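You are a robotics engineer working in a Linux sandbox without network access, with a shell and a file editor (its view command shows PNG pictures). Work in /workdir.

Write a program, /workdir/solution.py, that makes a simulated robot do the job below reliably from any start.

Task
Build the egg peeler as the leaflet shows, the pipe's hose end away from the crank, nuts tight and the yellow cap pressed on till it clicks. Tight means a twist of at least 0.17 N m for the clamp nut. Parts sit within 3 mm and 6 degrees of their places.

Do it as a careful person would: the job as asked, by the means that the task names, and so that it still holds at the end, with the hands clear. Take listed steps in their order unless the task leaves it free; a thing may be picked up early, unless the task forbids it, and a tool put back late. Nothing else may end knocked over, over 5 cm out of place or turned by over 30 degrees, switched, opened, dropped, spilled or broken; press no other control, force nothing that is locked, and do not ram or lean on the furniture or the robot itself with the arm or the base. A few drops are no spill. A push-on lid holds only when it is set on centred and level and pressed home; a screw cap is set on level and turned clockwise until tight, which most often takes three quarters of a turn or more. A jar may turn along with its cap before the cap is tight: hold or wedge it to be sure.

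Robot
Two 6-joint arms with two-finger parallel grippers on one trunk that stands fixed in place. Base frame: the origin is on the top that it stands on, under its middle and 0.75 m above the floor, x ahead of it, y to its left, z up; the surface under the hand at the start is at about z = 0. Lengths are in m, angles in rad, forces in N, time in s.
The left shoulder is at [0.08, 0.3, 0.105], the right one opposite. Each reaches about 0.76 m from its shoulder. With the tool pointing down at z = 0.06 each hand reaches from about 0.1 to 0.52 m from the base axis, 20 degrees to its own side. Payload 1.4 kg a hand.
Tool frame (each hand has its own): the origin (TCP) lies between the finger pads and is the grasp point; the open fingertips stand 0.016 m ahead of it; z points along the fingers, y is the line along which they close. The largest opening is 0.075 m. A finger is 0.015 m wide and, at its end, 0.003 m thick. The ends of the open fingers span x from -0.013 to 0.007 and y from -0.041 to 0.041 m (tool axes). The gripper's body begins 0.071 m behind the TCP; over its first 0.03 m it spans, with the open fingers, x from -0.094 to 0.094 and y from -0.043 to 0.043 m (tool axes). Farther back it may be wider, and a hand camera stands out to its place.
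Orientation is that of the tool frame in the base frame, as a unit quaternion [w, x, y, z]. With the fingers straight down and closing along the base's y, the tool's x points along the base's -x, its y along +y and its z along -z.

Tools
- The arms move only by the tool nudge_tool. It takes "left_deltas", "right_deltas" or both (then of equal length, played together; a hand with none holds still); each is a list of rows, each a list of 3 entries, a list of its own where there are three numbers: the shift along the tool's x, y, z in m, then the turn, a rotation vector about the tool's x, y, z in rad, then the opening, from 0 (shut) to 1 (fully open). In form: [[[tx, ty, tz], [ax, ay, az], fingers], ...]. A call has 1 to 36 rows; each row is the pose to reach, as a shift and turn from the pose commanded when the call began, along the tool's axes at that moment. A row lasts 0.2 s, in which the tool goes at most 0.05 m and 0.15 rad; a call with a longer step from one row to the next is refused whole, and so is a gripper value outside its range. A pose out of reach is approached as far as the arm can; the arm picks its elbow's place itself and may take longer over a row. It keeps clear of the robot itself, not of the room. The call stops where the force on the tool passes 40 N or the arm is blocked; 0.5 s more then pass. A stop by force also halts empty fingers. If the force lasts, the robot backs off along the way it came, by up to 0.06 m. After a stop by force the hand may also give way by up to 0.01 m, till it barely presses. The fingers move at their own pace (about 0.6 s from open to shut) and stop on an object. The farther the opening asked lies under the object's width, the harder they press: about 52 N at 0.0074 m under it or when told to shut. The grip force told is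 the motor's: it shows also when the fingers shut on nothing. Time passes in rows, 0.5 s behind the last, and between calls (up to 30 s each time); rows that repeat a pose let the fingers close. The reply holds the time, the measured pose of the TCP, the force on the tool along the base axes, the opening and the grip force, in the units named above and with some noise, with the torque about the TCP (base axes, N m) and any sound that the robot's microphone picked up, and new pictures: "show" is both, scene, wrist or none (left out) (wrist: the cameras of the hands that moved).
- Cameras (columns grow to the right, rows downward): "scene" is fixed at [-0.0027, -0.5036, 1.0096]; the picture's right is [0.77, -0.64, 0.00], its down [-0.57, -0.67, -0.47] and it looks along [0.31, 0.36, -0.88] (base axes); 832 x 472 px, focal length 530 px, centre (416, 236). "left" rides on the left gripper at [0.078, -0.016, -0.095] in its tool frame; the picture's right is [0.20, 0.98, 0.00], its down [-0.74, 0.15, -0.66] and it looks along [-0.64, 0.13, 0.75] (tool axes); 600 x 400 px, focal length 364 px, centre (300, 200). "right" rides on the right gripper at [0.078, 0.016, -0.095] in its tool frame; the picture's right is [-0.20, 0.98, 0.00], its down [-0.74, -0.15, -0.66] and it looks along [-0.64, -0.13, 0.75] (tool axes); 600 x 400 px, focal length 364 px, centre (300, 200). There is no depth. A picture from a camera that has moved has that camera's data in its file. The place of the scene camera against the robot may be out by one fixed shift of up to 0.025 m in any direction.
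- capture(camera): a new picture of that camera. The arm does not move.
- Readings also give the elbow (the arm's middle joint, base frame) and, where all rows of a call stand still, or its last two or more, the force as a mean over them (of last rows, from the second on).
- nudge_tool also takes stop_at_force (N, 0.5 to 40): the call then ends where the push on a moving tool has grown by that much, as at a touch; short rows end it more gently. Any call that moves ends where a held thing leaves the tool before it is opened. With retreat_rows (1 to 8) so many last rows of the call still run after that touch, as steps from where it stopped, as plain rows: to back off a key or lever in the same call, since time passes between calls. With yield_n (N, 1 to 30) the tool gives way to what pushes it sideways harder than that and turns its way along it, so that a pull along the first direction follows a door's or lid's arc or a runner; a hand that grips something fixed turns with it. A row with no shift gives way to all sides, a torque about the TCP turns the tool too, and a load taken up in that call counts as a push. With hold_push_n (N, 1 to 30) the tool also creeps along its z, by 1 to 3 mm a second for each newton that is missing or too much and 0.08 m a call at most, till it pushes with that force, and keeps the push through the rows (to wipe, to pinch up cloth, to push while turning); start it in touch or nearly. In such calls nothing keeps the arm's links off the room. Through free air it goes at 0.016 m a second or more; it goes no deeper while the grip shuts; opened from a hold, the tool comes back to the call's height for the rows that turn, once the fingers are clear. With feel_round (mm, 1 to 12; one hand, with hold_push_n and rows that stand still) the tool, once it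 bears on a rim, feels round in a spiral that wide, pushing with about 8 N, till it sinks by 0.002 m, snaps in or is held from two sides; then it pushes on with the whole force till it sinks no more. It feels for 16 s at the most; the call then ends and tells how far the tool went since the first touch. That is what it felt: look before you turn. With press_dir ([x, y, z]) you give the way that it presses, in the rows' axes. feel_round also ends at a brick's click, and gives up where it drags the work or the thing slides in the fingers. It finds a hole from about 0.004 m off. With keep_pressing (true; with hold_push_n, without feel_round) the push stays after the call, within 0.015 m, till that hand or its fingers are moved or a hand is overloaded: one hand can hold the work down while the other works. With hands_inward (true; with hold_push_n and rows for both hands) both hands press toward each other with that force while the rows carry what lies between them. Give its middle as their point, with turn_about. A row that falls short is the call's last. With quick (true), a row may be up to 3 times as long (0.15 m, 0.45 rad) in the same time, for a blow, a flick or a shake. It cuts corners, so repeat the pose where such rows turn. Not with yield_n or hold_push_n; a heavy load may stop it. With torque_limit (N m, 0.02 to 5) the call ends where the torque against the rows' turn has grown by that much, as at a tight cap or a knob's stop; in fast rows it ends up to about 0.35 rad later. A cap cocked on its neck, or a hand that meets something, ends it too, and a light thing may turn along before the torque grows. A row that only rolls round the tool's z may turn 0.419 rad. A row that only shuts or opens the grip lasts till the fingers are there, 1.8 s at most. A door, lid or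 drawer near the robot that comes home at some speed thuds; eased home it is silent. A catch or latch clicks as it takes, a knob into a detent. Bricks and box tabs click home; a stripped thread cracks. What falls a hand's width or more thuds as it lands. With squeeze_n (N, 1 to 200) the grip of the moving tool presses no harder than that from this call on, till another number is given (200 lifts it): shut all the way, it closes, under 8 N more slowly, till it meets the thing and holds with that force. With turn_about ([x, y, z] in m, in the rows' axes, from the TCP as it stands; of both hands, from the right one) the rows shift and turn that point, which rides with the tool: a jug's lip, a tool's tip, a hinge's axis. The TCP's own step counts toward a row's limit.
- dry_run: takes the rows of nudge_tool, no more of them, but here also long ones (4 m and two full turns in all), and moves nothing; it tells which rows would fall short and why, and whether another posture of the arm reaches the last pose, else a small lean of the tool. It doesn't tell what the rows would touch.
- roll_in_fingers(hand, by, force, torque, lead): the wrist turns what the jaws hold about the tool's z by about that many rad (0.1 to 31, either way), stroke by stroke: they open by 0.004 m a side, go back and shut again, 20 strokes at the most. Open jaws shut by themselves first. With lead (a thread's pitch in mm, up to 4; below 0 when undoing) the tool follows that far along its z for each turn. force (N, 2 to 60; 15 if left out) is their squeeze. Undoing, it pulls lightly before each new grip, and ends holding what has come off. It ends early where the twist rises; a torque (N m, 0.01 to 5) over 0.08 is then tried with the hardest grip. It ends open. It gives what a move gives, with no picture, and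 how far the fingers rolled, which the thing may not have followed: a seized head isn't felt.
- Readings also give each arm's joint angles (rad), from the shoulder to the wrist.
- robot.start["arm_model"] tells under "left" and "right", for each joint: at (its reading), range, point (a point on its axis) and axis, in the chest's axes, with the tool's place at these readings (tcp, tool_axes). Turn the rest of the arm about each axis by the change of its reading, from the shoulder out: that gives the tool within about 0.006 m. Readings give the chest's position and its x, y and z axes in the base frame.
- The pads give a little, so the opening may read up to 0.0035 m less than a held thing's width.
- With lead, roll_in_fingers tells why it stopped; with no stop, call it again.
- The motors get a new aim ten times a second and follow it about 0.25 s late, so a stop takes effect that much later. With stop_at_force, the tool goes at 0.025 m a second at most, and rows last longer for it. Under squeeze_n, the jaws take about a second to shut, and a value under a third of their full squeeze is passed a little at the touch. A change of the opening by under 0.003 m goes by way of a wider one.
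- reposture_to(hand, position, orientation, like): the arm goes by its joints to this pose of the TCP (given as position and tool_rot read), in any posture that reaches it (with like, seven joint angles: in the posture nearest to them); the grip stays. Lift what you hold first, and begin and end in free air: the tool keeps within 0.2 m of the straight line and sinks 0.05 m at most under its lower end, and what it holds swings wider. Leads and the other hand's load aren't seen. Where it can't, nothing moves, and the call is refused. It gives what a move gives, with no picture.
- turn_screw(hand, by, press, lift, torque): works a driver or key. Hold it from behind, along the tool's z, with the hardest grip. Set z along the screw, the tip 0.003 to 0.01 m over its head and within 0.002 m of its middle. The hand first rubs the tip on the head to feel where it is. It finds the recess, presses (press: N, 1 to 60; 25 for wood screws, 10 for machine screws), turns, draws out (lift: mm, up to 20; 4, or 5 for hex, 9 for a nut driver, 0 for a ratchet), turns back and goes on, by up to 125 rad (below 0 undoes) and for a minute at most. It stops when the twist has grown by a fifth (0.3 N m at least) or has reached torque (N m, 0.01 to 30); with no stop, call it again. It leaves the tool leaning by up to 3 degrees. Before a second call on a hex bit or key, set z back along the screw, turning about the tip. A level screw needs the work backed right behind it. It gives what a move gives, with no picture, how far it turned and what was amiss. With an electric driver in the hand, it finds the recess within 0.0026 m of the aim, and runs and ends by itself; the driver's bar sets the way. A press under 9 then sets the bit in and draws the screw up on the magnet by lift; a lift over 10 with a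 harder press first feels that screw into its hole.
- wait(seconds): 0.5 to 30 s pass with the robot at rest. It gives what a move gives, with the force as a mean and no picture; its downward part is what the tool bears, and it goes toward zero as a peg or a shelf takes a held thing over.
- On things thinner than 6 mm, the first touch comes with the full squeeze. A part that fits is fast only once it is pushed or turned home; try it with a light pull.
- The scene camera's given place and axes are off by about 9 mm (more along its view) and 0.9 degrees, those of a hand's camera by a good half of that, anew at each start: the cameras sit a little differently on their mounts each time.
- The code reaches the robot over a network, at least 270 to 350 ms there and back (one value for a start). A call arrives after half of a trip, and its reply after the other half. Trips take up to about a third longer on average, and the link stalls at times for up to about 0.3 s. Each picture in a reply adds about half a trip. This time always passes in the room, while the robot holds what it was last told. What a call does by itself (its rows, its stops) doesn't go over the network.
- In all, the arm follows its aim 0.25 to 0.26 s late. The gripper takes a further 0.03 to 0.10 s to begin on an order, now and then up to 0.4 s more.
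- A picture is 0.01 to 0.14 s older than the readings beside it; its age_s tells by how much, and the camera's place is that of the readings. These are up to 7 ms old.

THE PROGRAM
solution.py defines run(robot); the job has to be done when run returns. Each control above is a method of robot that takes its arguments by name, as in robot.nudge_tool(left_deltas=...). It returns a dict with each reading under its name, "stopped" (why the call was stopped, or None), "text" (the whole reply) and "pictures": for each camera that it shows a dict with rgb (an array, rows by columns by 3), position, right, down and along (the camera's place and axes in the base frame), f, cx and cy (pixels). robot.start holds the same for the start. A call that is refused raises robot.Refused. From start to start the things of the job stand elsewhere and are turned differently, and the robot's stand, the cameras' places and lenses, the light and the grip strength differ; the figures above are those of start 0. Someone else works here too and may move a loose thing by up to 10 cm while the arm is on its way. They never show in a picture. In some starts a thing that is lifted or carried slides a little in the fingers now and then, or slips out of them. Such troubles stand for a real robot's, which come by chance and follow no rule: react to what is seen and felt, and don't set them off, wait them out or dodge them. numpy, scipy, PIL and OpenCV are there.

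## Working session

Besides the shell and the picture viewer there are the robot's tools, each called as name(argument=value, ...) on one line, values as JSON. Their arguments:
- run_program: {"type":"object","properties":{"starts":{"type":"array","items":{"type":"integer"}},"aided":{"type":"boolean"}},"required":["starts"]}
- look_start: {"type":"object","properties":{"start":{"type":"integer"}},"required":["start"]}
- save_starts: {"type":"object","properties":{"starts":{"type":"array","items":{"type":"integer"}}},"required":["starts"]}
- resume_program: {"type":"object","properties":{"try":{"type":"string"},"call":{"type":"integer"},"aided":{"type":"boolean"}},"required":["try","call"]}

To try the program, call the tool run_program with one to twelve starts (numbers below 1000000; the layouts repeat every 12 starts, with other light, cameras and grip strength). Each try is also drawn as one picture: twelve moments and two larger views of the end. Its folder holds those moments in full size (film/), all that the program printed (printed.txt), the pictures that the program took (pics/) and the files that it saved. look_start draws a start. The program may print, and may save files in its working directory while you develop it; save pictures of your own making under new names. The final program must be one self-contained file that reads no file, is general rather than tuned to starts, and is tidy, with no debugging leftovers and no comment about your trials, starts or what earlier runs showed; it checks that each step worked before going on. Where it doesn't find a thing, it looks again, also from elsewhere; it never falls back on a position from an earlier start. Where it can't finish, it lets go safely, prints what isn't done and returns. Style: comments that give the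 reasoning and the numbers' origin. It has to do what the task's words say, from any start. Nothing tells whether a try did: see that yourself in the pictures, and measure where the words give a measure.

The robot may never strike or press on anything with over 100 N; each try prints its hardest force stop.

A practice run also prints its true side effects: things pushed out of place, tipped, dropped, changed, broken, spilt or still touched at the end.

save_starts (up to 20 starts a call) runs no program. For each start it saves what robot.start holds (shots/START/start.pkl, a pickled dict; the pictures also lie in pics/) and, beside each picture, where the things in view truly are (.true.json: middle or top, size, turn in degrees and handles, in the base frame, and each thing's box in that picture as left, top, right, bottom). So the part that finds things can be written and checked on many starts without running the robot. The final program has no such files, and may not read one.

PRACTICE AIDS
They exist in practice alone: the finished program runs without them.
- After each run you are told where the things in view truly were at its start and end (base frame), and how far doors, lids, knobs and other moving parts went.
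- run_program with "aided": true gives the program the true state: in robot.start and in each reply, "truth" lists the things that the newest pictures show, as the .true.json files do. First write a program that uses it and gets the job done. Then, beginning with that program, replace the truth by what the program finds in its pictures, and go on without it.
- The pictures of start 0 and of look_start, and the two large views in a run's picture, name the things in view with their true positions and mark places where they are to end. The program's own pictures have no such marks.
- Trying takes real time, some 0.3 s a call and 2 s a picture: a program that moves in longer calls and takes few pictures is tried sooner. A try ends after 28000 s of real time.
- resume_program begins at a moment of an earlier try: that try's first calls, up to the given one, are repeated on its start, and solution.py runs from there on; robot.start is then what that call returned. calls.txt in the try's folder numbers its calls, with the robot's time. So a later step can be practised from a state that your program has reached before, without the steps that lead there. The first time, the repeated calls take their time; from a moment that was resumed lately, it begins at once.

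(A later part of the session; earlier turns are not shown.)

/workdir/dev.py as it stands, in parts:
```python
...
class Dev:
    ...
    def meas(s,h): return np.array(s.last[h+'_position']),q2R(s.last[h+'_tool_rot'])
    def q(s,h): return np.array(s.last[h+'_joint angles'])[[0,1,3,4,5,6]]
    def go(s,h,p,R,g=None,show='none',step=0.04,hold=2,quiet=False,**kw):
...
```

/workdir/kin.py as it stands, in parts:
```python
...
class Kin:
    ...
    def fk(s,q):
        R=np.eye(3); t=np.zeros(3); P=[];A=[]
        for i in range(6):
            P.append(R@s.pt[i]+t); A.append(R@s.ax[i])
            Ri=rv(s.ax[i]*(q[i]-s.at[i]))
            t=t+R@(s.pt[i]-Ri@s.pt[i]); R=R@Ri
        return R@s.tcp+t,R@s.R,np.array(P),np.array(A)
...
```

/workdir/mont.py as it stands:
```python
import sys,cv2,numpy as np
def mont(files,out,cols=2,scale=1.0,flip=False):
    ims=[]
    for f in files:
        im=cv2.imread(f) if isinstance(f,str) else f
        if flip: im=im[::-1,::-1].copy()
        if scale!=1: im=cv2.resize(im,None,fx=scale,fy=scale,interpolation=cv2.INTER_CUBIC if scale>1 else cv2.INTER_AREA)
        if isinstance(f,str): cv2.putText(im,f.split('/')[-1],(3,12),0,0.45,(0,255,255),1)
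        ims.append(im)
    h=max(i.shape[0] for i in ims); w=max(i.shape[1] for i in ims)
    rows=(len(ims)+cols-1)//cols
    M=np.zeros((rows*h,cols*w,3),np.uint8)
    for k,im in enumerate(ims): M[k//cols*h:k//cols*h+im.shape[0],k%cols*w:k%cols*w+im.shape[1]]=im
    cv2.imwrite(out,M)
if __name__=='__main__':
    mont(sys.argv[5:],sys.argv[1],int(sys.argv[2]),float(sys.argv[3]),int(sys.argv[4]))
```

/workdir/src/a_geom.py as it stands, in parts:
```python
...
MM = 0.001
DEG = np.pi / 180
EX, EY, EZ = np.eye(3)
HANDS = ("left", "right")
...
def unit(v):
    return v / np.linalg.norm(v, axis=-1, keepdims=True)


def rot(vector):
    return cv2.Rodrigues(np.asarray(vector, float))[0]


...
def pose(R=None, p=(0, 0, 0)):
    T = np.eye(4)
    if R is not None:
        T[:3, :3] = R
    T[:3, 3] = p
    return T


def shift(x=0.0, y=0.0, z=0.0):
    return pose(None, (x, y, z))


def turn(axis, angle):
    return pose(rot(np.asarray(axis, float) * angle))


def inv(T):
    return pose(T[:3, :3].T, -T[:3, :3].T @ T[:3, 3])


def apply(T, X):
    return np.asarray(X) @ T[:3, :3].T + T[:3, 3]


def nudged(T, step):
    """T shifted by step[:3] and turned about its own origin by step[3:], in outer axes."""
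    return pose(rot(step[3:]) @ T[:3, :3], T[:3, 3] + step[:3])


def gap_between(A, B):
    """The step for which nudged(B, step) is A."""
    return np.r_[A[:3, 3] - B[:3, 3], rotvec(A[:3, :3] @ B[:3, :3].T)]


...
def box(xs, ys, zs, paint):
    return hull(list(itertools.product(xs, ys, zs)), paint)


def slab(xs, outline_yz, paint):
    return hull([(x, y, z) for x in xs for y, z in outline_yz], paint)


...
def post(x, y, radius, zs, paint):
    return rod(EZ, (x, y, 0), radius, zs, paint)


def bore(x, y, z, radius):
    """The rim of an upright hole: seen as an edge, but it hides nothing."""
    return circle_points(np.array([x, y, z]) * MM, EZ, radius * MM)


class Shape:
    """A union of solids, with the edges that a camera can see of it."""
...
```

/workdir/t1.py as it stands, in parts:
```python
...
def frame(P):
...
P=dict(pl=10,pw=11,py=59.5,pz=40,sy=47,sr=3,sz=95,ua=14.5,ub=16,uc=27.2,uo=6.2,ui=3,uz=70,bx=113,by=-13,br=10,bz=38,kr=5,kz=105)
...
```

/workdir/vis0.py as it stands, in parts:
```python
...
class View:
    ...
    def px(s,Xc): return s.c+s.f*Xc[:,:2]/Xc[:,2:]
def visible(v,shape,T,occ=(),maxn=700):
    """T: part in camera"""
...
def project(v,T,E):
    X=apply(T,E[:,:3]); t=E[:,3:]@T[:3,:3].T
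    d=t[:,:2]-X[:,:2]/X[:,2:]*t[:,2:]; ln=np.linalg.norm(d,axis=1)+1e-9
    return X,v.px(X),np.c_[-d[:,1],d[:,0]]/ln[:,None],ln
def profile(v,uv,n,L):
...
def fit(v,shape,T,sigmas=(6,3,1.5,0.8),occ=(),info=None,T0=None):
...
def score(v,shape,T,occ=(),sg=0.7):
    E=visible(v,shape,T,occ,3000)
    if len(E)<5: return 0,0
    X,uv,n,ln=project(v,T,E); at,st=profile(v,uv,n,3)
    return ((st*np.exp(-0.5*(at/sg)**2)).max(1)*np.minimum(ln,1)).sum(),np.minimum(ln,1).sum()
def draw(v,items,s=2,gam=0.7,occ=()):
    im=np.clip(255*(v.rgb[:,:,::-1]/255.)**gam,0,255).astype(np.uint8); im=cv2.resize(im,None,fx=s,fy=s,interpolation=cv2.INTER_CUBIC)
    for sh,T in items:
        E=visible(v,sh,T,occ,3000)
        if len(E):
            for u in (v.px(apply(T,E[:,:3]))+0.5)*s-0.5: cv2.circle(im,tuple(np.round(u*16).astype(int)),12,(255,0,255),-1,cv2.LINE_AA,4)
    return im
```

```bash
cd /workdir; cat >> vis0.py <<'EOF'
FV=np.array([(-52.7,2.27,-37.45),(-7.04,-0.39,13.75),(4.67,0.19,16.38),(5.92,2.58,16.25),(6.21,7.4,-11.79),(6.36,22.69,-48.73)])
def nominal_cam(h):
    s=1 if h=='right' else -1
    R=np.array([[-.2030*s,-.7383,-.6431],[.9792,-.1530*s,-.1335*s],[0,-.6569,.7540]]); U,_,Vt=np.linalg.svd(R)
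    return pose(U@Vt,[0.078,0.016*s,-0.095])
def finger_pts(gap):
    out=[]
    for sg in (-1,1):
        W=(FV*[1,sg,1]+[0,sg*gap*500,0])*MM
        for (a,b),n in zip([(0,1),(1,2),(3,4),(4,5),(2,3)],(30,6,16,24,2)):
            s=(np.arange(n)[:,None]+.5)/n; out.append(np.c_[W[a]+s*(W[b]-W[a]),np.tile(unit(W[b]-W[a]),(n,1))])
    return np.vstack(out)
def maps(v,spread=3):
    xx,xy,yy=(v.gx**2).sum(2),(v.gx*v.gy).sum(2),(v.gy**2).sum(2); out=[]
    for k in range(8):
        c,s=np.cos(k*np.pi/8),np.sin(k*np.pi/8); gn=np.maximum(xx*c*c+2*xy*c*s+yy*s*s,0); g2=gn*(gn/(xx+yy+1e-9))**6
        m=(g2/(g2+0.035**2)).astype(np.float32)*v.mask
        out.append(cv2.GaussianBlur(cv2.dilate(m,np.ones((spread,spread),np.uint8)),(0,0),spread/3))
    return np.array(out)
def look(M,uv,n):
    k=np.round(np.arctan2(n[...,1],n[...,0])/(np.pi/8)).astype(int)%8
    return M[k,np.clip(uv[...,1].round().astype(int),0,M.shape[1]-1),np.clip(uv[...,0].round().astype(int),0,M.shape[2]-1)]
def cam_offset(v,h,gap):
    M=maps(v); E=finger_pts(gap); T=inv(nominal_cam(h)); X,uv,n,ln=project(v,T,E)
    D=np.array(list(itertools.product(np.arange(-12,12.1,1.0),repeat=3)))*MM@T[:3,:3].T
    Y=X[None]+D[:,None]; sc=look(M,v.c+v.f*Y[...,:2]/Y[...,2:],n[None]).mean(1)
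    T=T.copy(); T[:3,3]+=D[sc.argmax()]
    class S:
        def outline(s,e): return E
        def hides(s,X,e): return np.zeros(len(X),bool)
    T,sc,_,_=fit(v,S(),T,(3,2,1,0.8),info=np.diag([1/0.005**2]*3+[1/0.005**2]*3))
    return inv(T),sc
def set_mask(v,C,gap):
    m=np.ones((v.h,v.w),np.uint8)
    for sg in (-1,1):
        W=np.vstack([FV,[(6.4,30,-64),(6.4,0,-70),(-60,0,-70)]]); W=(W*[1,sg,1]+[0,sg*gap*500,0])*MM
        uv=v.px(apply(inv(C),W))
        for idx in ([0,1,2,3,4,7,8],[4,5,6,7,8,0]): cv2.fillConvexPoly(m,cv2.convexHull(uv[idx].round().astype(np.int32)),0)
    m[345:]=0
    v.mask=cv2.erode(m,np.ones((7,7),np.uint8))>0
def swingsearch(v,shape,T,reach=44,rolls=np.arange(-6,6.1,1.5)):
    M=maps(v); E=visible(v,shape,T,maxn=200); best=None
    g=np.arange(-reach,reach+1,2.)/v.f
    A=np.array([rot([a,b,0]) for a in g for b in g])
    for r in rolls:
        T1=turn(EZ,r*DEG)@T; X,uv,n,ln=project(v,T1,E); Y=X@A.transpose(0,2,1)
        sc=look(M,v.c+v.f*Y[...,:2]/Y[...,2:],n[None]).mean(1); i=sc.argmax()
        if best is None or sc[i]>best[0]: best=(sc[i],pose(A[i])@T1)
    return best[1]
EOF
cat > t4.py <<'EOF'
from t1 import *
from kin import q2R
import time
np.set_printoptions(precision=2,suppress=True,linewidth=170)
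st=pickle.load(open('shots/1/start.pkl','rb'))
C={h:cam_offset(View(st['pictures'][h]),h,st[h+'_finger_gap'])[0] for h in HANDS}
for h in HANDS: print(gap_between(C[h],nominal_cam(h))*1000)
L=pickle.load(open('runs/005_start1/log.pkl','rb'))
Tw=pose(rot(EZ*-np.pi/2),(0.33,-0.005,0)); F=frame(P); D=[]
for i,r in enumerate(L):
    (h,p),=r['pictures'].items(); v=View(p); set_mask(v,C[h],r[h+'_finger_gap']); T=inv(v.T)@Tw
    if len(visible(v,F,T))<100: continue
    T=swingsearch(v,F,T); T,sc,n,H=fit(v,F,T,(4,3,2,1.5,1)); D.append([v,T,h,r]); print(i,h,round(sc,2),n,end='; ')
def total(P):
    F=frame(P); s=np.array([score(v,F,T) for v,T,h,r in D]).sum(0); return s[0]-0.3*s[1]
for rnd,span in enumerate((6,2,1,0.5)):
    for k in ('pl','pz','sz','uz','bz','kz','pw','py','sr','ua','ub','uc','uo','ui','br','kr','bx','by','sy'):
        sp=span if k in('pl','pz','sz','uz','bz') else min(span,1)
        vals=P[k]+np.linspace(-sp,sp,9 if sp>1 else 5); sc=[total({**P,k:x}) if not(k=='ub' and x<=P['ua']+.2 or k=='ua' and x>=P['ub']-.2) else 0 for x in vals]; P[k]=float(vals[np.argmax(sc)])
    F=frame(P)
    for d in D: d[1],sc,n,H=fit(d[0],F,d[1],(2,1.5,1,0.7))
    print('\n',total(P),P)
pickle.dump((P,[(T,h,r) for v,T,h,r in D],C),open('fr.pkl','wb'))
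mont([draw(D[i][0],[(F,D[i][1])],3)[:750,300:1500] for i in (1,4,9,len(D)-3)],'v/a.png',2,0.8,1)
EOF
time python3 t4.py
```

```text
[-2.53  2.34 -1.52  3.18  3.17 -0.58]
[-3.35  4.72  3.09 -1.18  0.36 -0.56]
1 right 0.54 749; 2 right 0.49 833; 3 right 0.5 789; 4 right 0.56 773; 5 right 0.49 815; 6 right 0.62 835; 7 right 0.59 742; 8 right 0.46 831; 9 right 0.49 833; 10 right 0.48 783; 11 right 0.49 760; 12 right 0.47 860; 13 right 0.55 940; 14 right 0.46 856; 16 left 0.49 819; 17 left 0.55 874; 18 left 0.49 811; 19 left 0.56 771; 20 left 0.5 900; 21 left 0.5 811; 22 left 0.49 802; 
 5559.5682847584285 {'pl': 10.0, 'pw': 11.0, 'py': 59.0, 'pz': 40.0, 'sy': 47.5, 'sr': 3.0, 'sz': 89.0, 'ua': 13.5, 'ub': 15.5, 'uc': 27.2, 'uo': 6.7, 'ui': 2.5, 'uz': 73.0, 'bx': 113.0, 'by': -13.0, 'br': 10.5, 'bz': 41.0, 'kr': 5.0, 'kz': 104.0}

 6089.848939540743 {'pl': 10.0, 'pw': 11.0, 'py': 58.5, 'pz': 40.5, 'sy': 47.5, 'sr': 3.0, 'sz': 90.5, 'ua': 13.5, 'ub': 15.5, 'uc': 27.2, 'uo': 6.7, 'ui': 2.5, 'uz': 73.5, 'bx': 113.0, 'by': -13.0, 'br': 10.5, 'bz': 41.5, 'kr': 5.0, 'kz': 103.0}

 6893.4768793329185 {'pl': 10.0, 'pw': 11.0, 'py': 58.5, 'pz': 41.5, 'sy': 47.5, 'sr': 3.0, 'sz': 90.0, 'ua': 13.5, 'ub': 15.5, 'uc': 27.2, 'uo': 6.7, 'ui': 2.5, 'uz': 74.5, 'bx': 113.0, 'by': -13.0, 'br': 10.5, 'bz': 41.5, 'kr': 5.0, 'kz': 102.0}

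 8105.490452842134 {'pl': 9.75, 'pw': 10.75, 'py': 58.5, 'pz': 42.0, 'sy': 47.25, 'sr': 3.0, 'sz': 90.5, 'ua': 13.25, 'ub': 15.75, 'uc': 27.2, 'uo': 6.7, 'ui': 2.5, 'uz': 74.5, 'bx': 113.25, 'by': -13.0, 'br': 10.75, 'bz': 41.5, 'kr': 5.0, 'kz': 101.5}
real	2m34.662s
user	5m1.759s
sys	0m0.579s
```

View /workdir/v/a.png

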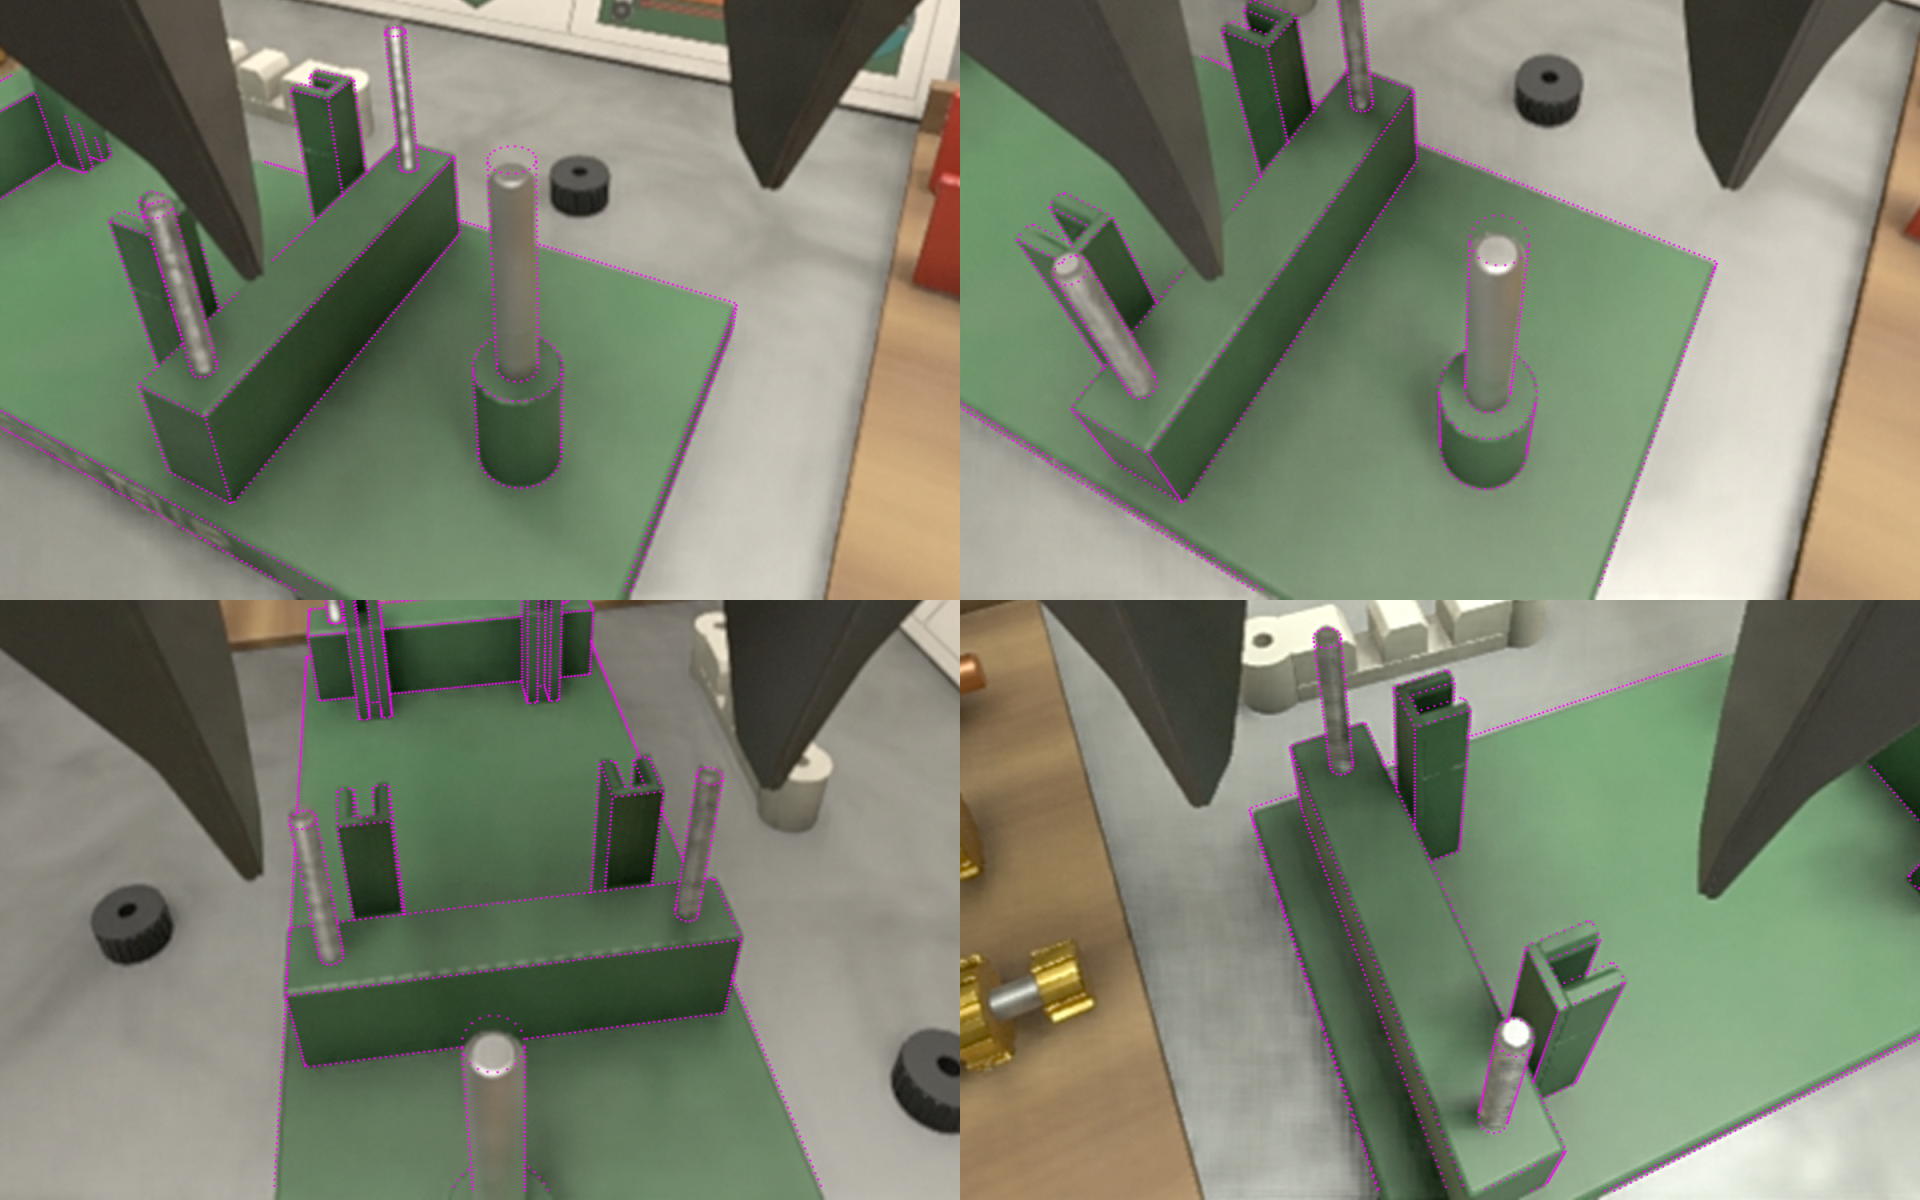

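```bash
cd /workdir; cat > dims.py <<'EOF'
import os; os.environ['OPENBLAS_NUM_THREADS']='1'
from vis0 import *
from scipy.spatial import cKDTree
def refine(build,P,keys,D,sigmas=(3,2,1.5,1,1,0.7),freepose=True,info=None):
    """D: list of [view,T,occ]"""
    for sg in sigmas:
        S=build(P); Sp=[build({**P,k:P[k]+0.2}) for k in keys]; K=len(keys)
        A=np.eye(K)/4.**2; b=np.zeros(K); back=[]; tot=[]
        for d in D:
            v,T=d[0],d[1]; E=visible(v,S,T,d[2] if len(d)>2 else (),2000); eye=inv(T)[:3,3]
            if len(E)<10: back.append(None); continue
            X,uv,n,ln=project(v,T,E); at,st=profile(v,uv,n,np.ceil(2.5*sg+1))
            w=st*np.exp(-0.5*(at/sg)**2); W=w.sum(1)+1e-9; e=(w*at).sum(1)/W; wt=W/(W+0.15)*np.minimum(ln,1)*w.max(1)/(2*sg)**2; tot.append(w.max(1).mean())
            a=np.c_[n,-(n*X[:,:2]).sum(1)/X[:,2]]*v.f/X[:,2:]; J=np.c_[a,np.cross(X-T[:3,3],a)]
            Jp=[]
            for s in Sp:
                O=s.outline(eye); f=lambda E:np.c_[E[:,:3],np.abs(E[:,3:])*0.004]
                dd,j=cKDTree(f(O)).query(f(E)); dx=O[j,:3]-E[:,:3]; t=unit(E[:,3:]+O[j,3:]*np.sign((E[:,3:]*O[j,3:]).sum(1))[:,None]+1e-9); dx-=t*(dx*t).sum(1)[:,None]; dx[np.linalg.norm(dx,axis=1)>0.00045]=0
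                Jp.append(((dx@T[:3,:3].T)*a).sum(1)/0.2)
            Jp=np.array(Jp).T; H=(J*wt[:,None]).T@J+(np.diag([1/0.05**2]*3+[1/0.3**2]*3) if info is None else info); B=(J*wt[:,None]).T@Jp; Hi=np.linalg.inv(H); g=J.T@(wt*e)
            A+=(Jp*wt[:,None]).T@Jp-B.T@Hi@B; b+=Jp.T@(wt*e)-B.T@Hi@g; back.append((Hi,B,g))
        dp=np.linalg.solve(A,b)
        for k,x in zip(keys,dp): P[k]=round(float(P[k]+x),2)
        for d,bk in zip(D,back):
            if bk: d[1]=nudged(d[1],bk[0]@(bk[2]-bk[1]@dp))
    print(round(np.mean(tot),3),P)
    return P
EOF
cat > t5.py <<'EOF'
from dims import *
import pickle
def frame(P):
    S=[box((-P['lx'],P['lx']),(-P['ly'],P['ly']),(0,P['pl']),'green')]
    for x,sg in ((-125,1),(45,-1)):
        S.append(box((x-P['pw'],x+P['pw']),(-P['py'],P['py']),(P['pl'],P['pz']),'green'))
        for y in (-1,1):
            S.append(post(x,47*y,P['sr'],(P['pz'],P['sz']),'steel'))
            a,b,c=x+sg*P['ua'],x+sg*P['ub'],x+sg*P['uc']; yc=P['uy']*y
            S+= [box((a,b),(yc-P['uo'],yc+P['uo']),(P['us'],P['uz']),'green'),box((a,c),(yc-P['uo'],yc+P['uo']),(P['pl'],P['us']),'green')]+[box((b,c),(yc+k*P['ui'],yc+k*P['uo']),(P['us'],P['uz']),'green') for k in (-1,1)]
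    S+=[post(P['bx'],P['by'],P['br'],(P['pl'],P['bz']),'green'),post(P['bx'],P['by'],P['kr'],(P['bz'],P['kz']),'steel')]
    return Shape(S)
if __name__=='__main__':
    P,DD,C=pickle.load(open('fr.pkl','rb')); P.update(lx=150,ly=65,us=53,kz=99,uy=35)
    D=[]
    for T,h,r in DD:
        v=View(r['pictures'][h]); set_mask(v,C[h],r[h+'_finger_gap']); D.append([v,T])
    keys=[k for k in P if k!='sy']
    for _ in range(2): P=refine(frame,P,keys,D)
    pickle.dump((P,[(d[1],h,r) for d,(T,h,r) in zip(D,DD)],C),open('fr2.pkl','wb'))
    from mont import mont
    def cr(i,X,s=6):
        v,T=D[i]; u=v.px(apply(T,np.array([X])*MM))[0].astype(int); im=draw(v,[],s,0.6); im2=draw(v,[(frame(P),T)],s,0.6)
        f=lambda im:cv2.getRectSubPix(im,(400,500),(float(u[0]*s),float(u[1]*s))); return [f(im),f(im2)]
    mont(cr(len(D)-3,(-105,35,55))+cr(len(D)-2,(-105,-35,55))+cr(7,(-105,35,55))+cr(1,(113,-13,85)),'v/a.png',4,1,1)
EOF
time python3 t5.py
```

```text
0.651 {'pl': 11.8, 'pw': 10.52, 'py': 58.55, 'pz': 45.12, 'sy': 47.25, 'sr': 2.62, 'sz': 94.9, 'ua': 13.23, 'ub': 15.46, 'uc': 27.3, 'uo': 6.61, 'ui': 2.76, 'uz': 77.34, 'bx': 113.01, 'by': -12.94, 'br': 10.73, 'bz': 43.56, 'kr': 4.87, 'kz': 100.73, 'lx': 149.55, 'ly': 64.45, 'us': 55.93, 'uy': 34.99}
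0.639 {'pl': 11.82, 'pw': 10.52, 'py': 58.53, 'pz': 45.11, 'sy': 47.25, 'sr': 2.23, 'sz': 95.61, 'ua': 13.23, 'ub': 15.42, 'uc': 27.31, 'uo': 6.61, 'ui': 2.81, 'uz': 77.37, 'bx': 112.99, 'by': -12.92, 'br': 10.73, 'bz': 43.57, 'kr': 4.87, 'kz': 100.56, 'lx': 149.5, 'ly': 64.43, 'us': 55.83, 'uy': 34.97}
real	0m59.193s
user	0m55.104s
sys	0m4.063s
```

View /workdir/v/a.png

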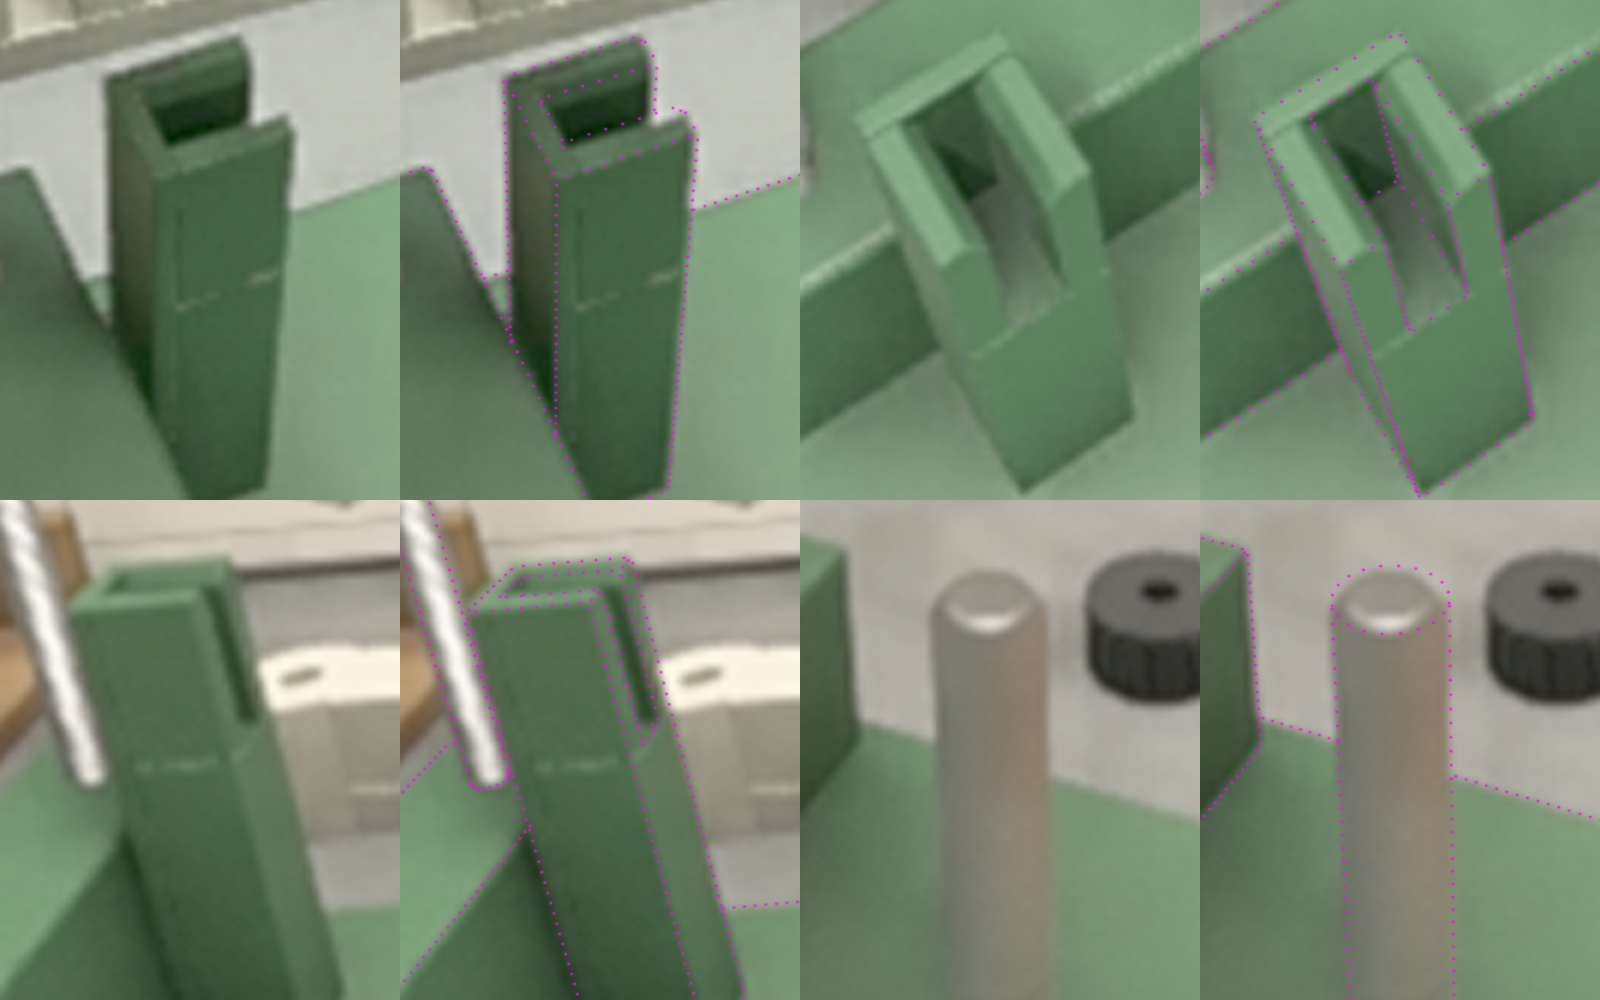

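```bash
cd /workdir; cat > t6.py <<'EOF'
from dims import *
import pickle
from kin import Kin,q2R
np.set_printoptions(precision=2,suppress=True,linewidth=170)
P,D,C=pickle.load(open('fr2.pkl','rb'))
st=pickle.load(open('shots/1/start.pkl','rb')); K={h:Kin(st,h) for h in HANDS}
Tw=pose(rot(EZ*-np.pi/2),(0.33,-0.005,0))
U=np.array([1000]*3+[1/DEG]*3)
obs=[]
for T,h,r in D:
    v=View(r['pictures'][h]); Tr=v.T@inv(nominal_cam(h)); Tt=Tw@inv(T)@inv(C[h]); q=np.array(r[h+'_joint angles'])[[0,1,3,4,5,6]]
    p,R,Pt,A=K[h].fk(q); g=gap_between(Tt,Tr)*U
    print(h[0],q,'base',g,'tool',Tr[:3,:3].T@g[:3],Tr[:3,:3].T@g[3:],'fk',np.abs(gap_between(pose(R,p),Tr)*U).max().round(2))
    obs.append((h,Tr,T,q,Pt,A))
def model(x,o):
    h,Tr,T,q,Pt,A=o; i=HANDS.index(h); dq=x[3+12*i:9+12*i]*DEG; dc=x[9+12*i:15+12*i]/U
    M=np.eye(4)
    for k in range(6): M=M@shift(*Pt[k])@turn(A[k],dq[k])@shift(*-Pt[k])
    return M@Tr@nudged(C[h],dc)
def res(x):
    F=nudged(Tw,np.r_[x[0]*MM,x[1]*MM,0,0,0,x[2]*DEG])
    return np.concatenate([gap_between(model(x,o)@o[2],F)*U*[1,1,1,4,4,4] for o in obs]+[x[:3]/0.5]+[x[3+12*i:9+12*i]/5 for i in (0,1)]+[x[9+12*i:15+12*i]/[1,1,1,.2,.2,.2] for i in (0,1)])
s=least_squares(res,np.zeros(27)); print(s.x[:3],s.x[3:].reshape(4,6)); print(s.fun[:6*len(obs)].reshape(-1,6)/[1,1,1,4,4,4])
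EOF
python3 t6.py
```

```text
r [ 1.   -0.22  1.94  1.13  1.98  0.94] base [-4.56 -1.08 -7.08 -2.66  0.52  4.31] tool [ 7.39 -1.08  4.03] [ 0.27  0.56 -5.05] fk 0.41
r [ 0.64 -0.12  1.85  1.11  1.58  0.04] base [-1.86  0.17 -4.82 -0.82 -0.48  4.77] tool [2.82 1.19 4.17] [-0.52  0.06 -4.84] fk 0.56
r [ 0.5   0.09  1.58  1.38  1.4  -1.06] base [ 0.57  3.68 -4.37  0.59 -0.56  4.61] tool [-2.76 -0.57  5.  ] [-0.35 -0.59 -4.63] fk 0.17
r [ 0.68  0.2   1.5   1.44  1.57 -1.62] base [ 0.57  4.84 -5.65  0.45  0.98  4.34] tool [-3.24 -3.63  5.66] [-0.43 -0.99 -4.34] fk 0.41
r [0.62 0.33 1.38 1.44 1.57 0.02] base [-0.57  1.07 -5.19  0.55  0.42  4.64] tool [-0.15  1.21  5.18] [-0.68  0.02 -4.65] fk 0.29
r [0.55 0.27 1.43 1.45 1.57 1.35] base [-5.38  1.11 -4.19  0.39  0.24  4.55] tool [ 4.54 -3.06  4.21] [-0.1   0.42 -4.55] fk 0.64
r [0.58 0.31 1.4  1.43 1.57 0.58] base [-1.95 -1.29 -4.05  0.59  0.27  4.38] tool [ 1.96 -1.3   4.04] [-0.61  0.28 -4.38] fk 0.29
r [ 1.12 -0.01  1.75  1.17  2.01  1.06] base [-5.08 -1.42 -8.32 -2.89  0.59  4.38] tool [ 8.41 -1.39  4.93] [ 0.48  0.61 -5.22] fk 0.45
r [0.8  0.03 1.71 1.11 1.63 0.2 ] base [-2.31 -0.5  -6.08 -1.1  -0.43  4.81] tool [3.91 0.89 5.15] [-0.33  0.26 -4.94] fk 0.4
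r [ 0.66  0.2   1.45  1.36  1.42 -0.9 ] base [ 0.16  2.95 -4.78  0.19 -0.43  4.61] tool [-1.94 -0.13  5.27] [-0.5  -0.21 -4.61] fk 0.6
r [ 0.81  0.36  1.29  1.48  1.57 -1.49] base [ 0.67  4.59 -6.95  0.17  0.97  4.34] tool [-2.98 -3.52  6.97] [-0.62 -0.79 -4.34] fk 0.24
r [0.75 0.5  1.14 1.5  1.57 0.15] base [-0.35 -0.68 -6.19  0.13  0.48  4.4 ] tool [ 0.64 -0.34  6.19] [-0.36  0.31 -4.4 ] fk 0.3
r [0.69 0.42 1.23 1.5  1.57 1.49] base [-5.49  0.67 -5.55  0.09  0.31  4.49] tool [ 4.31 -3.41  5.58] [ 0.17  0.25 -4.49] fk 0.13
r [0.71 0.47 1.17 1.5  1.57 0.71] base [-2.17 -1.28 -5.39  0.17  0.37  4.31] tool [ 2.14 -1.27  5.4 ] [-0.15  0.36 -4.31] fk 0.33
l [ 1.01 -0.22  1.94  1.14  1.98  0.94] base [ -2.7    7.7  -10.42   1.32   2.73  -0.65] tool [7.36 7.73 7.82] [-0.84  2.74  1.18] fk 1.01
l [ 0.64 -0.12  1.85  1.11  1.58  0.04] base [-4.03  4.85 -7.55 -0.18  2.5  -0.73] tool [8.03 1.69 5.41] [1.71 1.96 0.24] fk 1.06
l [ 0.5   0.09  1.58  1.37  1.4  -1.05] base [-2.79  2.8  -5.84 -0.67  2.52 -0.13] tool [ 3.9  -2.8   5.18] [ 2.5  -0.66 -0.37] fk 0.36
l [ 0.68  0.2   1.51  1.43  1.57 -1.62] base [-1.56  5.17 -7.98 -0.24  3.04  0.34] tool [ 2.83 -4.6   7.98] [ 2.12 -2.2  -0.35] fk 0.83
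l [0.63 0.33 1.38 1.43 1.57 0.02] base [-2.59  4.04 -4.89 -0.47  2.68  0.02] tool [4.41 1.82 4.92] [ 1.92  1.93 -0.  ] fk 1.09
l [0.55 0.27 1.43 1.45 1.57 1.35] base [-2.47  3.66 -4.32 -0.76  2.58 -0.02] tool [-0.87  4.32  4.34] [-1.31  2.35  0.03] fk 1.28
l [0.58 0.32 1.39 1.43 1.57 0.58] base [-1.85  4.55 -3.73 -0.48  2.61  0.33] tool [1.84 4.54 3.74] [ 0.47  2.61 -0.32] fk 1.07
[-0.2   0.08  0.66] [[-1.4   0.41  1.27  0.35 -2.08 -0.72]
 [ 0.37 -0.33 -0.68 -0.03 -0.04  0.02]
 [ 0.15  0.24  1.38 -1.23 -0.72 -5.07]
 [ 0.72  0.37 -1.38  0.04 -0.22 -0.03]]
[[ 0.71  0.81  1.32  0.27  0.02 -0.14]
 [ 0.41 -0.87 -0.95  0.01  0.14 -0.21]
 [ 0.04 -1.22 -1.13  0.09  0.2  -0.07]
 [-0.76 -0.21 -0.4   0.09 -0.13  0.25]
 [-0.45 -1.73 -0.45 -0.06  0.12 -0.06]
 [-0.41 -1.04 -1.14 -0.12  0.32  0.03]
 [-1.66 -0.13 -1.65 -0.22  0.19  0.21]
 [ 1.51  1.06  2.26  0.45 -0.   -0.23]
 [ 0.89 -0.12  0.32  0.17  0.15 -0.25]
 [ 0.78  0.18 -0.44  0.36  0.13 -0.05]
 [-0.27  0.47  0.9   0.26 -0.08  0.25]
 [-0.37  0.94  0.86  0.27  0.12  0.18]
 [ 0.22 -0.05  0.31  0.08  0.32  0.1 ]
 [-0.64  0.85  0.15  0.14  0.17  0.28]
 [ 0.56 -1.14  2.1  -0.31  0.01  0.2 ]
 [ 1.11  0.31  0.21 -0.06  0.13  0.18]
 [ 0.21  0.73 -0.44 -0.24  0.06 -0.01]
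 [-0.98  0.04  0.03 -0.21 -0.17 -0.3 ]
 [-0.07  1.08 -0.44 -0.05  0.12  0.03]
 [-0.11  0.74 -0.8   0.07  0.23  0.05]
 [-1.51 -0.37 -0.77 -0.17  0.17 -0.29]]
```

```bash
cd /workdir; cat > t7.py <<'EOF'
exec(open('t6.py').read().replace('print(','(lambda *a:0)('))
from mont import mont
import sys
def block(P):
    w=P['w'];s=P['s'];c=P['c'];f=P['f'];cz=P['cz']
    S=[post(0,y,P['r'],(0,26),'cream') for y in (-47,47)]+[box((-w,w),(-47,47),(0,f),'cream')]
    S+=[slab((-w,w),[(-13+s,f),(13-s,f),(13-s,26-cz),(13-s-c,26),(-13+s+c,26),(-13+s,26-cz)],'cream')]
    S+=[slab((-w,w),[(k*47,f),(k*47,26),(k*(13+s+c),26),(k*(13+s),26-cz),(k*(13+s),f)],'cream') for k in (-1,1)]
    return Shape(S,[bore(0,y,26,P['h']) for y in (-47,47)])
def clamp(P):
    w=P['w'];t=P['t'];a=P['a'];b=P['b'];s=P['s'];f=P['f'];c=P['c'];z=P['z']
    S=[post(0,y,P['r'],(0,t),'alu') for y in (-47,47)]+[box((-w,w),(-47,47),(0,t),'alu'),box((-a,a),(-b,b),(t,f),'alu')]
    S+=[slab((-a,a),[(k*b,f),(k*b,z),(k*(s+c),z),(k*s,z-P['cz']),(k*s,f)],'alu') for k in (-1,1)]
    return Shape(S,[bore(0,y,t,P['h']) for y in (-47,47)])
def wheel(P): return Shape([post(0,0,40,(0,P['t']),'teal'),post(0,0,P['r'],(P['t'],P['z']),'teal'),post(P['x'],0,P['k'],(P['t'],P['kz']),'black')],[bore(0,0,P['z'],P['h'])])
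def pan(P):
    x,y,t,z=72,P['y'],P['t'],P['z']
    return Shape([box((-x,x),(-y,y),(0,P['f']),'y')]+[box((-x,x),(k*(y-t),k*y),(0,z),'y') for k in (-1,1)]+[box((k*(x-t),k*x),(-y,y),(0,z),'y') for k in (-1,1)])
def drive(P):
    o=(0,0,0); return Shape([rod(EX,o,12,(-P['b'],P['b']),'o'),rod(EX,o,P['s'],(P['e'],P['p0']),'s'),rod(EX,o,P['g'],(P['g0'],P['g1']),'b'),rod(EX,o,P['p'],(P['p0'],P['p1']),'b')])
def pipe(P):
    o=(0,0,0); return Shape([rod(EX,o,P['r'],(P['h1'],P['e']),'c'),rod(EX,o,P['hr'],(P['h0'],P['h1']),'b')]+[rod(EX,o,P['cr'],(k*78-P['t'],k*78+P['t']),'c') for k in (-1,1)])
def guard(P): return Shape([box((-68.6,68.6),(-P['t'],P['t']),(0,P['z']),'r')])
def ringp(h):
    return lambda P: Shape([post(0,0,P['r'],(0,h),'x')],[bore(0,0,h,P['h'])] if 'h' in P else [])
def W(c,yaw,off=(0,0,0)): return pose(rot(EZ*yaw*DEG),c)@shift(*(-np.array(off)*MM))
J={'block':(block,dict(w=9,s=4.6,c=2,cz=3,f=12,r=11,h=3.4),[W((0.171,0.212,0.018),-123,(0,0,13))]),
'clamp':(clamp,dict(w=9,t=8,a=4,b=11.7,s=7,f=50,c=1.5,cz=3,z=64,r=11,h=3.4),[W((0.352,-0.307,0.008),117)]),
'wheel':(wheel,dict(t=6,r=11,z=20,x=31,k=6,kz=40,h=5.3),[W((0.413,-0.432,0.008),55)]),
'pan':(pan,dict(y=27,t=2.5,z=28,f=2),[W((0.162,0.427,0.018),47,(0,0,14))]),
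'drive':(drive,dict(b=72.5,s=4,e=-99,g=13.5,g0=98,g1=105.5,p=8.5,p0=117,p1=127),[W((0.353,0.309,0.026),-88,(14,0,0))]),
'pipe':(pipe,dict(r=6,h0=-124.7,h1=-112.3,hr=6.5,e=93.3,cr=9.5,t=1.5),[W((0.465,0.318,0.028),-88,(-15.7,0,0))]),
'guard':(guard,dict(t=2,z=42),[W((0.435,-0.27,0.01),-90)]),
'spacer':(ringp(26),dict(r=11,h=5.5),[W((0.25,-0.245,0.008),0)]),
'cap':(ringp(16),dict(r=10),[W((0.148,-0.379,0),0)]),
'nut':(ringp(14),dict(r=11.3,h=3),[W((0.211,0.006,0),0)])}
L=pickle.load(open('runs/007_start1/log.pkl','rb')); V=[]
for r in L:
    (h,p),=r['pictures'].items(); v=View(p); set_mask(v,C[h],r[h+'_finger_gap']); q=np.array(r[h+'_joint angles'])[[0,1,3,4,5,6]]
    _,_,Pt,A=K[h].fk(q); v.true=model(s.x,(h,v.T@inv(nominal_cam(h)),None,q,Pt,A)); V.append(v)
ims=[]
for name in sys.argv[1:]:
    b,P,Ts=J[name]; S=b(P); D=[]
    for Tw in Ts:
        if name=='block': Tw=Tw@shift(0,0,.013)@turn(EX,5*DEG)@shift(0,0,-.013)
        for v in V:
            T=inv(v.true)@Tw
            if np.linalg.norm(T[:3,3])>0.24 or T[2,3]<0.08: continue
            u=v.px(T[None,:3,3])[0]
            if not(120<u[0]<480 and 20<u[1]<250): continue
            best=None
            for tl in ([turn(EY,a*DEG) for a in (-9,0,9)] if name=='pan' else [turn(EX,a*DEG) for a in (-10,0)] if name=='block' else [np.eye(4)]):
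                T1=swingsearch(v,S,T@tl,16,[0]); T1,sc,n,H=fit(v,S,T1,(3,2,1.5,1),info=np.diag([1/0.003**2]*3+[1/0.05**2]*3))
                if best is None or sc>best[0]: best=(sc,T1)
            if best[0]>0.35: D.append([v,best[1]]); print(round(best[0],2),(gap_between(v.true@best[1],Tw)*U).round(1))
    print(name,len(D)); P=refine(b,P,list(P),D,(2,2,1.5,1,1,0.7),info=np.diag([1/0.002**2]*3+[1/0.02**2]*3))
    for v,T in D[:3]:
        u=v.px(T[None,:3,3]+T[:3,2]*0.015)[0]; k=4 if name in('nut','cap','spacer') else 2 if name in ('clamp','block','wheel') else 1.3
        ims.append(cv2.getRectSubPix(draw(v,[(b(P),T)],k),(620,420),(float(u[0]*k),float(u[1]*k))))
mont(ims,'v/a.png',3,1,1)
EOF
time python3 t7.py block clamp wheel pan
```

```text
0.56 [-6.9 -0.9 -3.7  1.8 -0.2  0.5]
0.71 [-5.3 -0.1 -5.   3.5 -1.   1. ]
0.57 [-5.6 -1.4 -4.5  2.3 -1.   0.8]
0.58 [-4.4 -1.8 -4.5  2.1 -1.1  1. ]
0.59 [-4.5 -1.8 -4.4  2.  -1.   1.1]
block 5
0.663 {'w': 8.94, 's': 4.7, 'c': 2.59, 'cz': 3.83, 'f': 8.54, 'r': 11.0, 'h': 3.52}
0.66 [-0.7 -2.6 -5.8 -1.1 -0.7  1.5]
0.76 [-0.2 -0.8 -5.6  0.1 -0.4  1.2]
0.7 [-1.6 -2.3 -5.  -2.3  0.5  1. ]
0.62 [-1.6 -0.8 -3.2 -0.6  1.4  0.8]
0.74 [-0.8 -1.7 -3.4  0.1  0.2  1.3]
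clamp 5
0.736 {'w': 8.86, 't': 10.38, 'a': 3.83, 'b': 11.26, 's': 6.71, 'f': 51.69, 'c': 1.76, 'cz': 2.96, 'z': 65.79, 'r': 11.14, 'h': 3.35}
0.61 [-1.8 -1.1 -5.4 -0.5  0.3  0.7]
0.63 [-1.3 -0.9 -5.3  0.3 -0.1 -0.2]
0.62 [-1.1 -1.2 -6.3 -1.5  1.7 -0.4]
0.61 [-1.2  0.1 -5.9 -1.1  1.   2.9]
0.61 [-0.9 -1.2 -4.1  0.5  0.7  1.1]
wheel 5
0.722 {'t': 4.57, 'r': 11.9, 'z': 18.7, 'x': 30.95, 'k': 6.75, 'kz': 36.24, 'h': 5.15}
0.5 [-7.3 -0.4 -0.5 -8.7  3.1  3.2]
0.52 [-9.8  0.5 -0.   4.9 -8.1 -2.9]
0.72 [-5.2  0.  -9.8 -3.3 -3.  -0.1]
0.64 [-10.8   1.   -8.6   4.   -6.1   2. ]
0.65 [-11.    0.8  -8.3   3.8  -5.9   1.9]
pan 5
0.538 {'y': 26.8, 't': 2.38, 'z': 28.0, 'f': 2.0}
real	0m11.014s
user	0m10.047s
sys	0m0.914s
```

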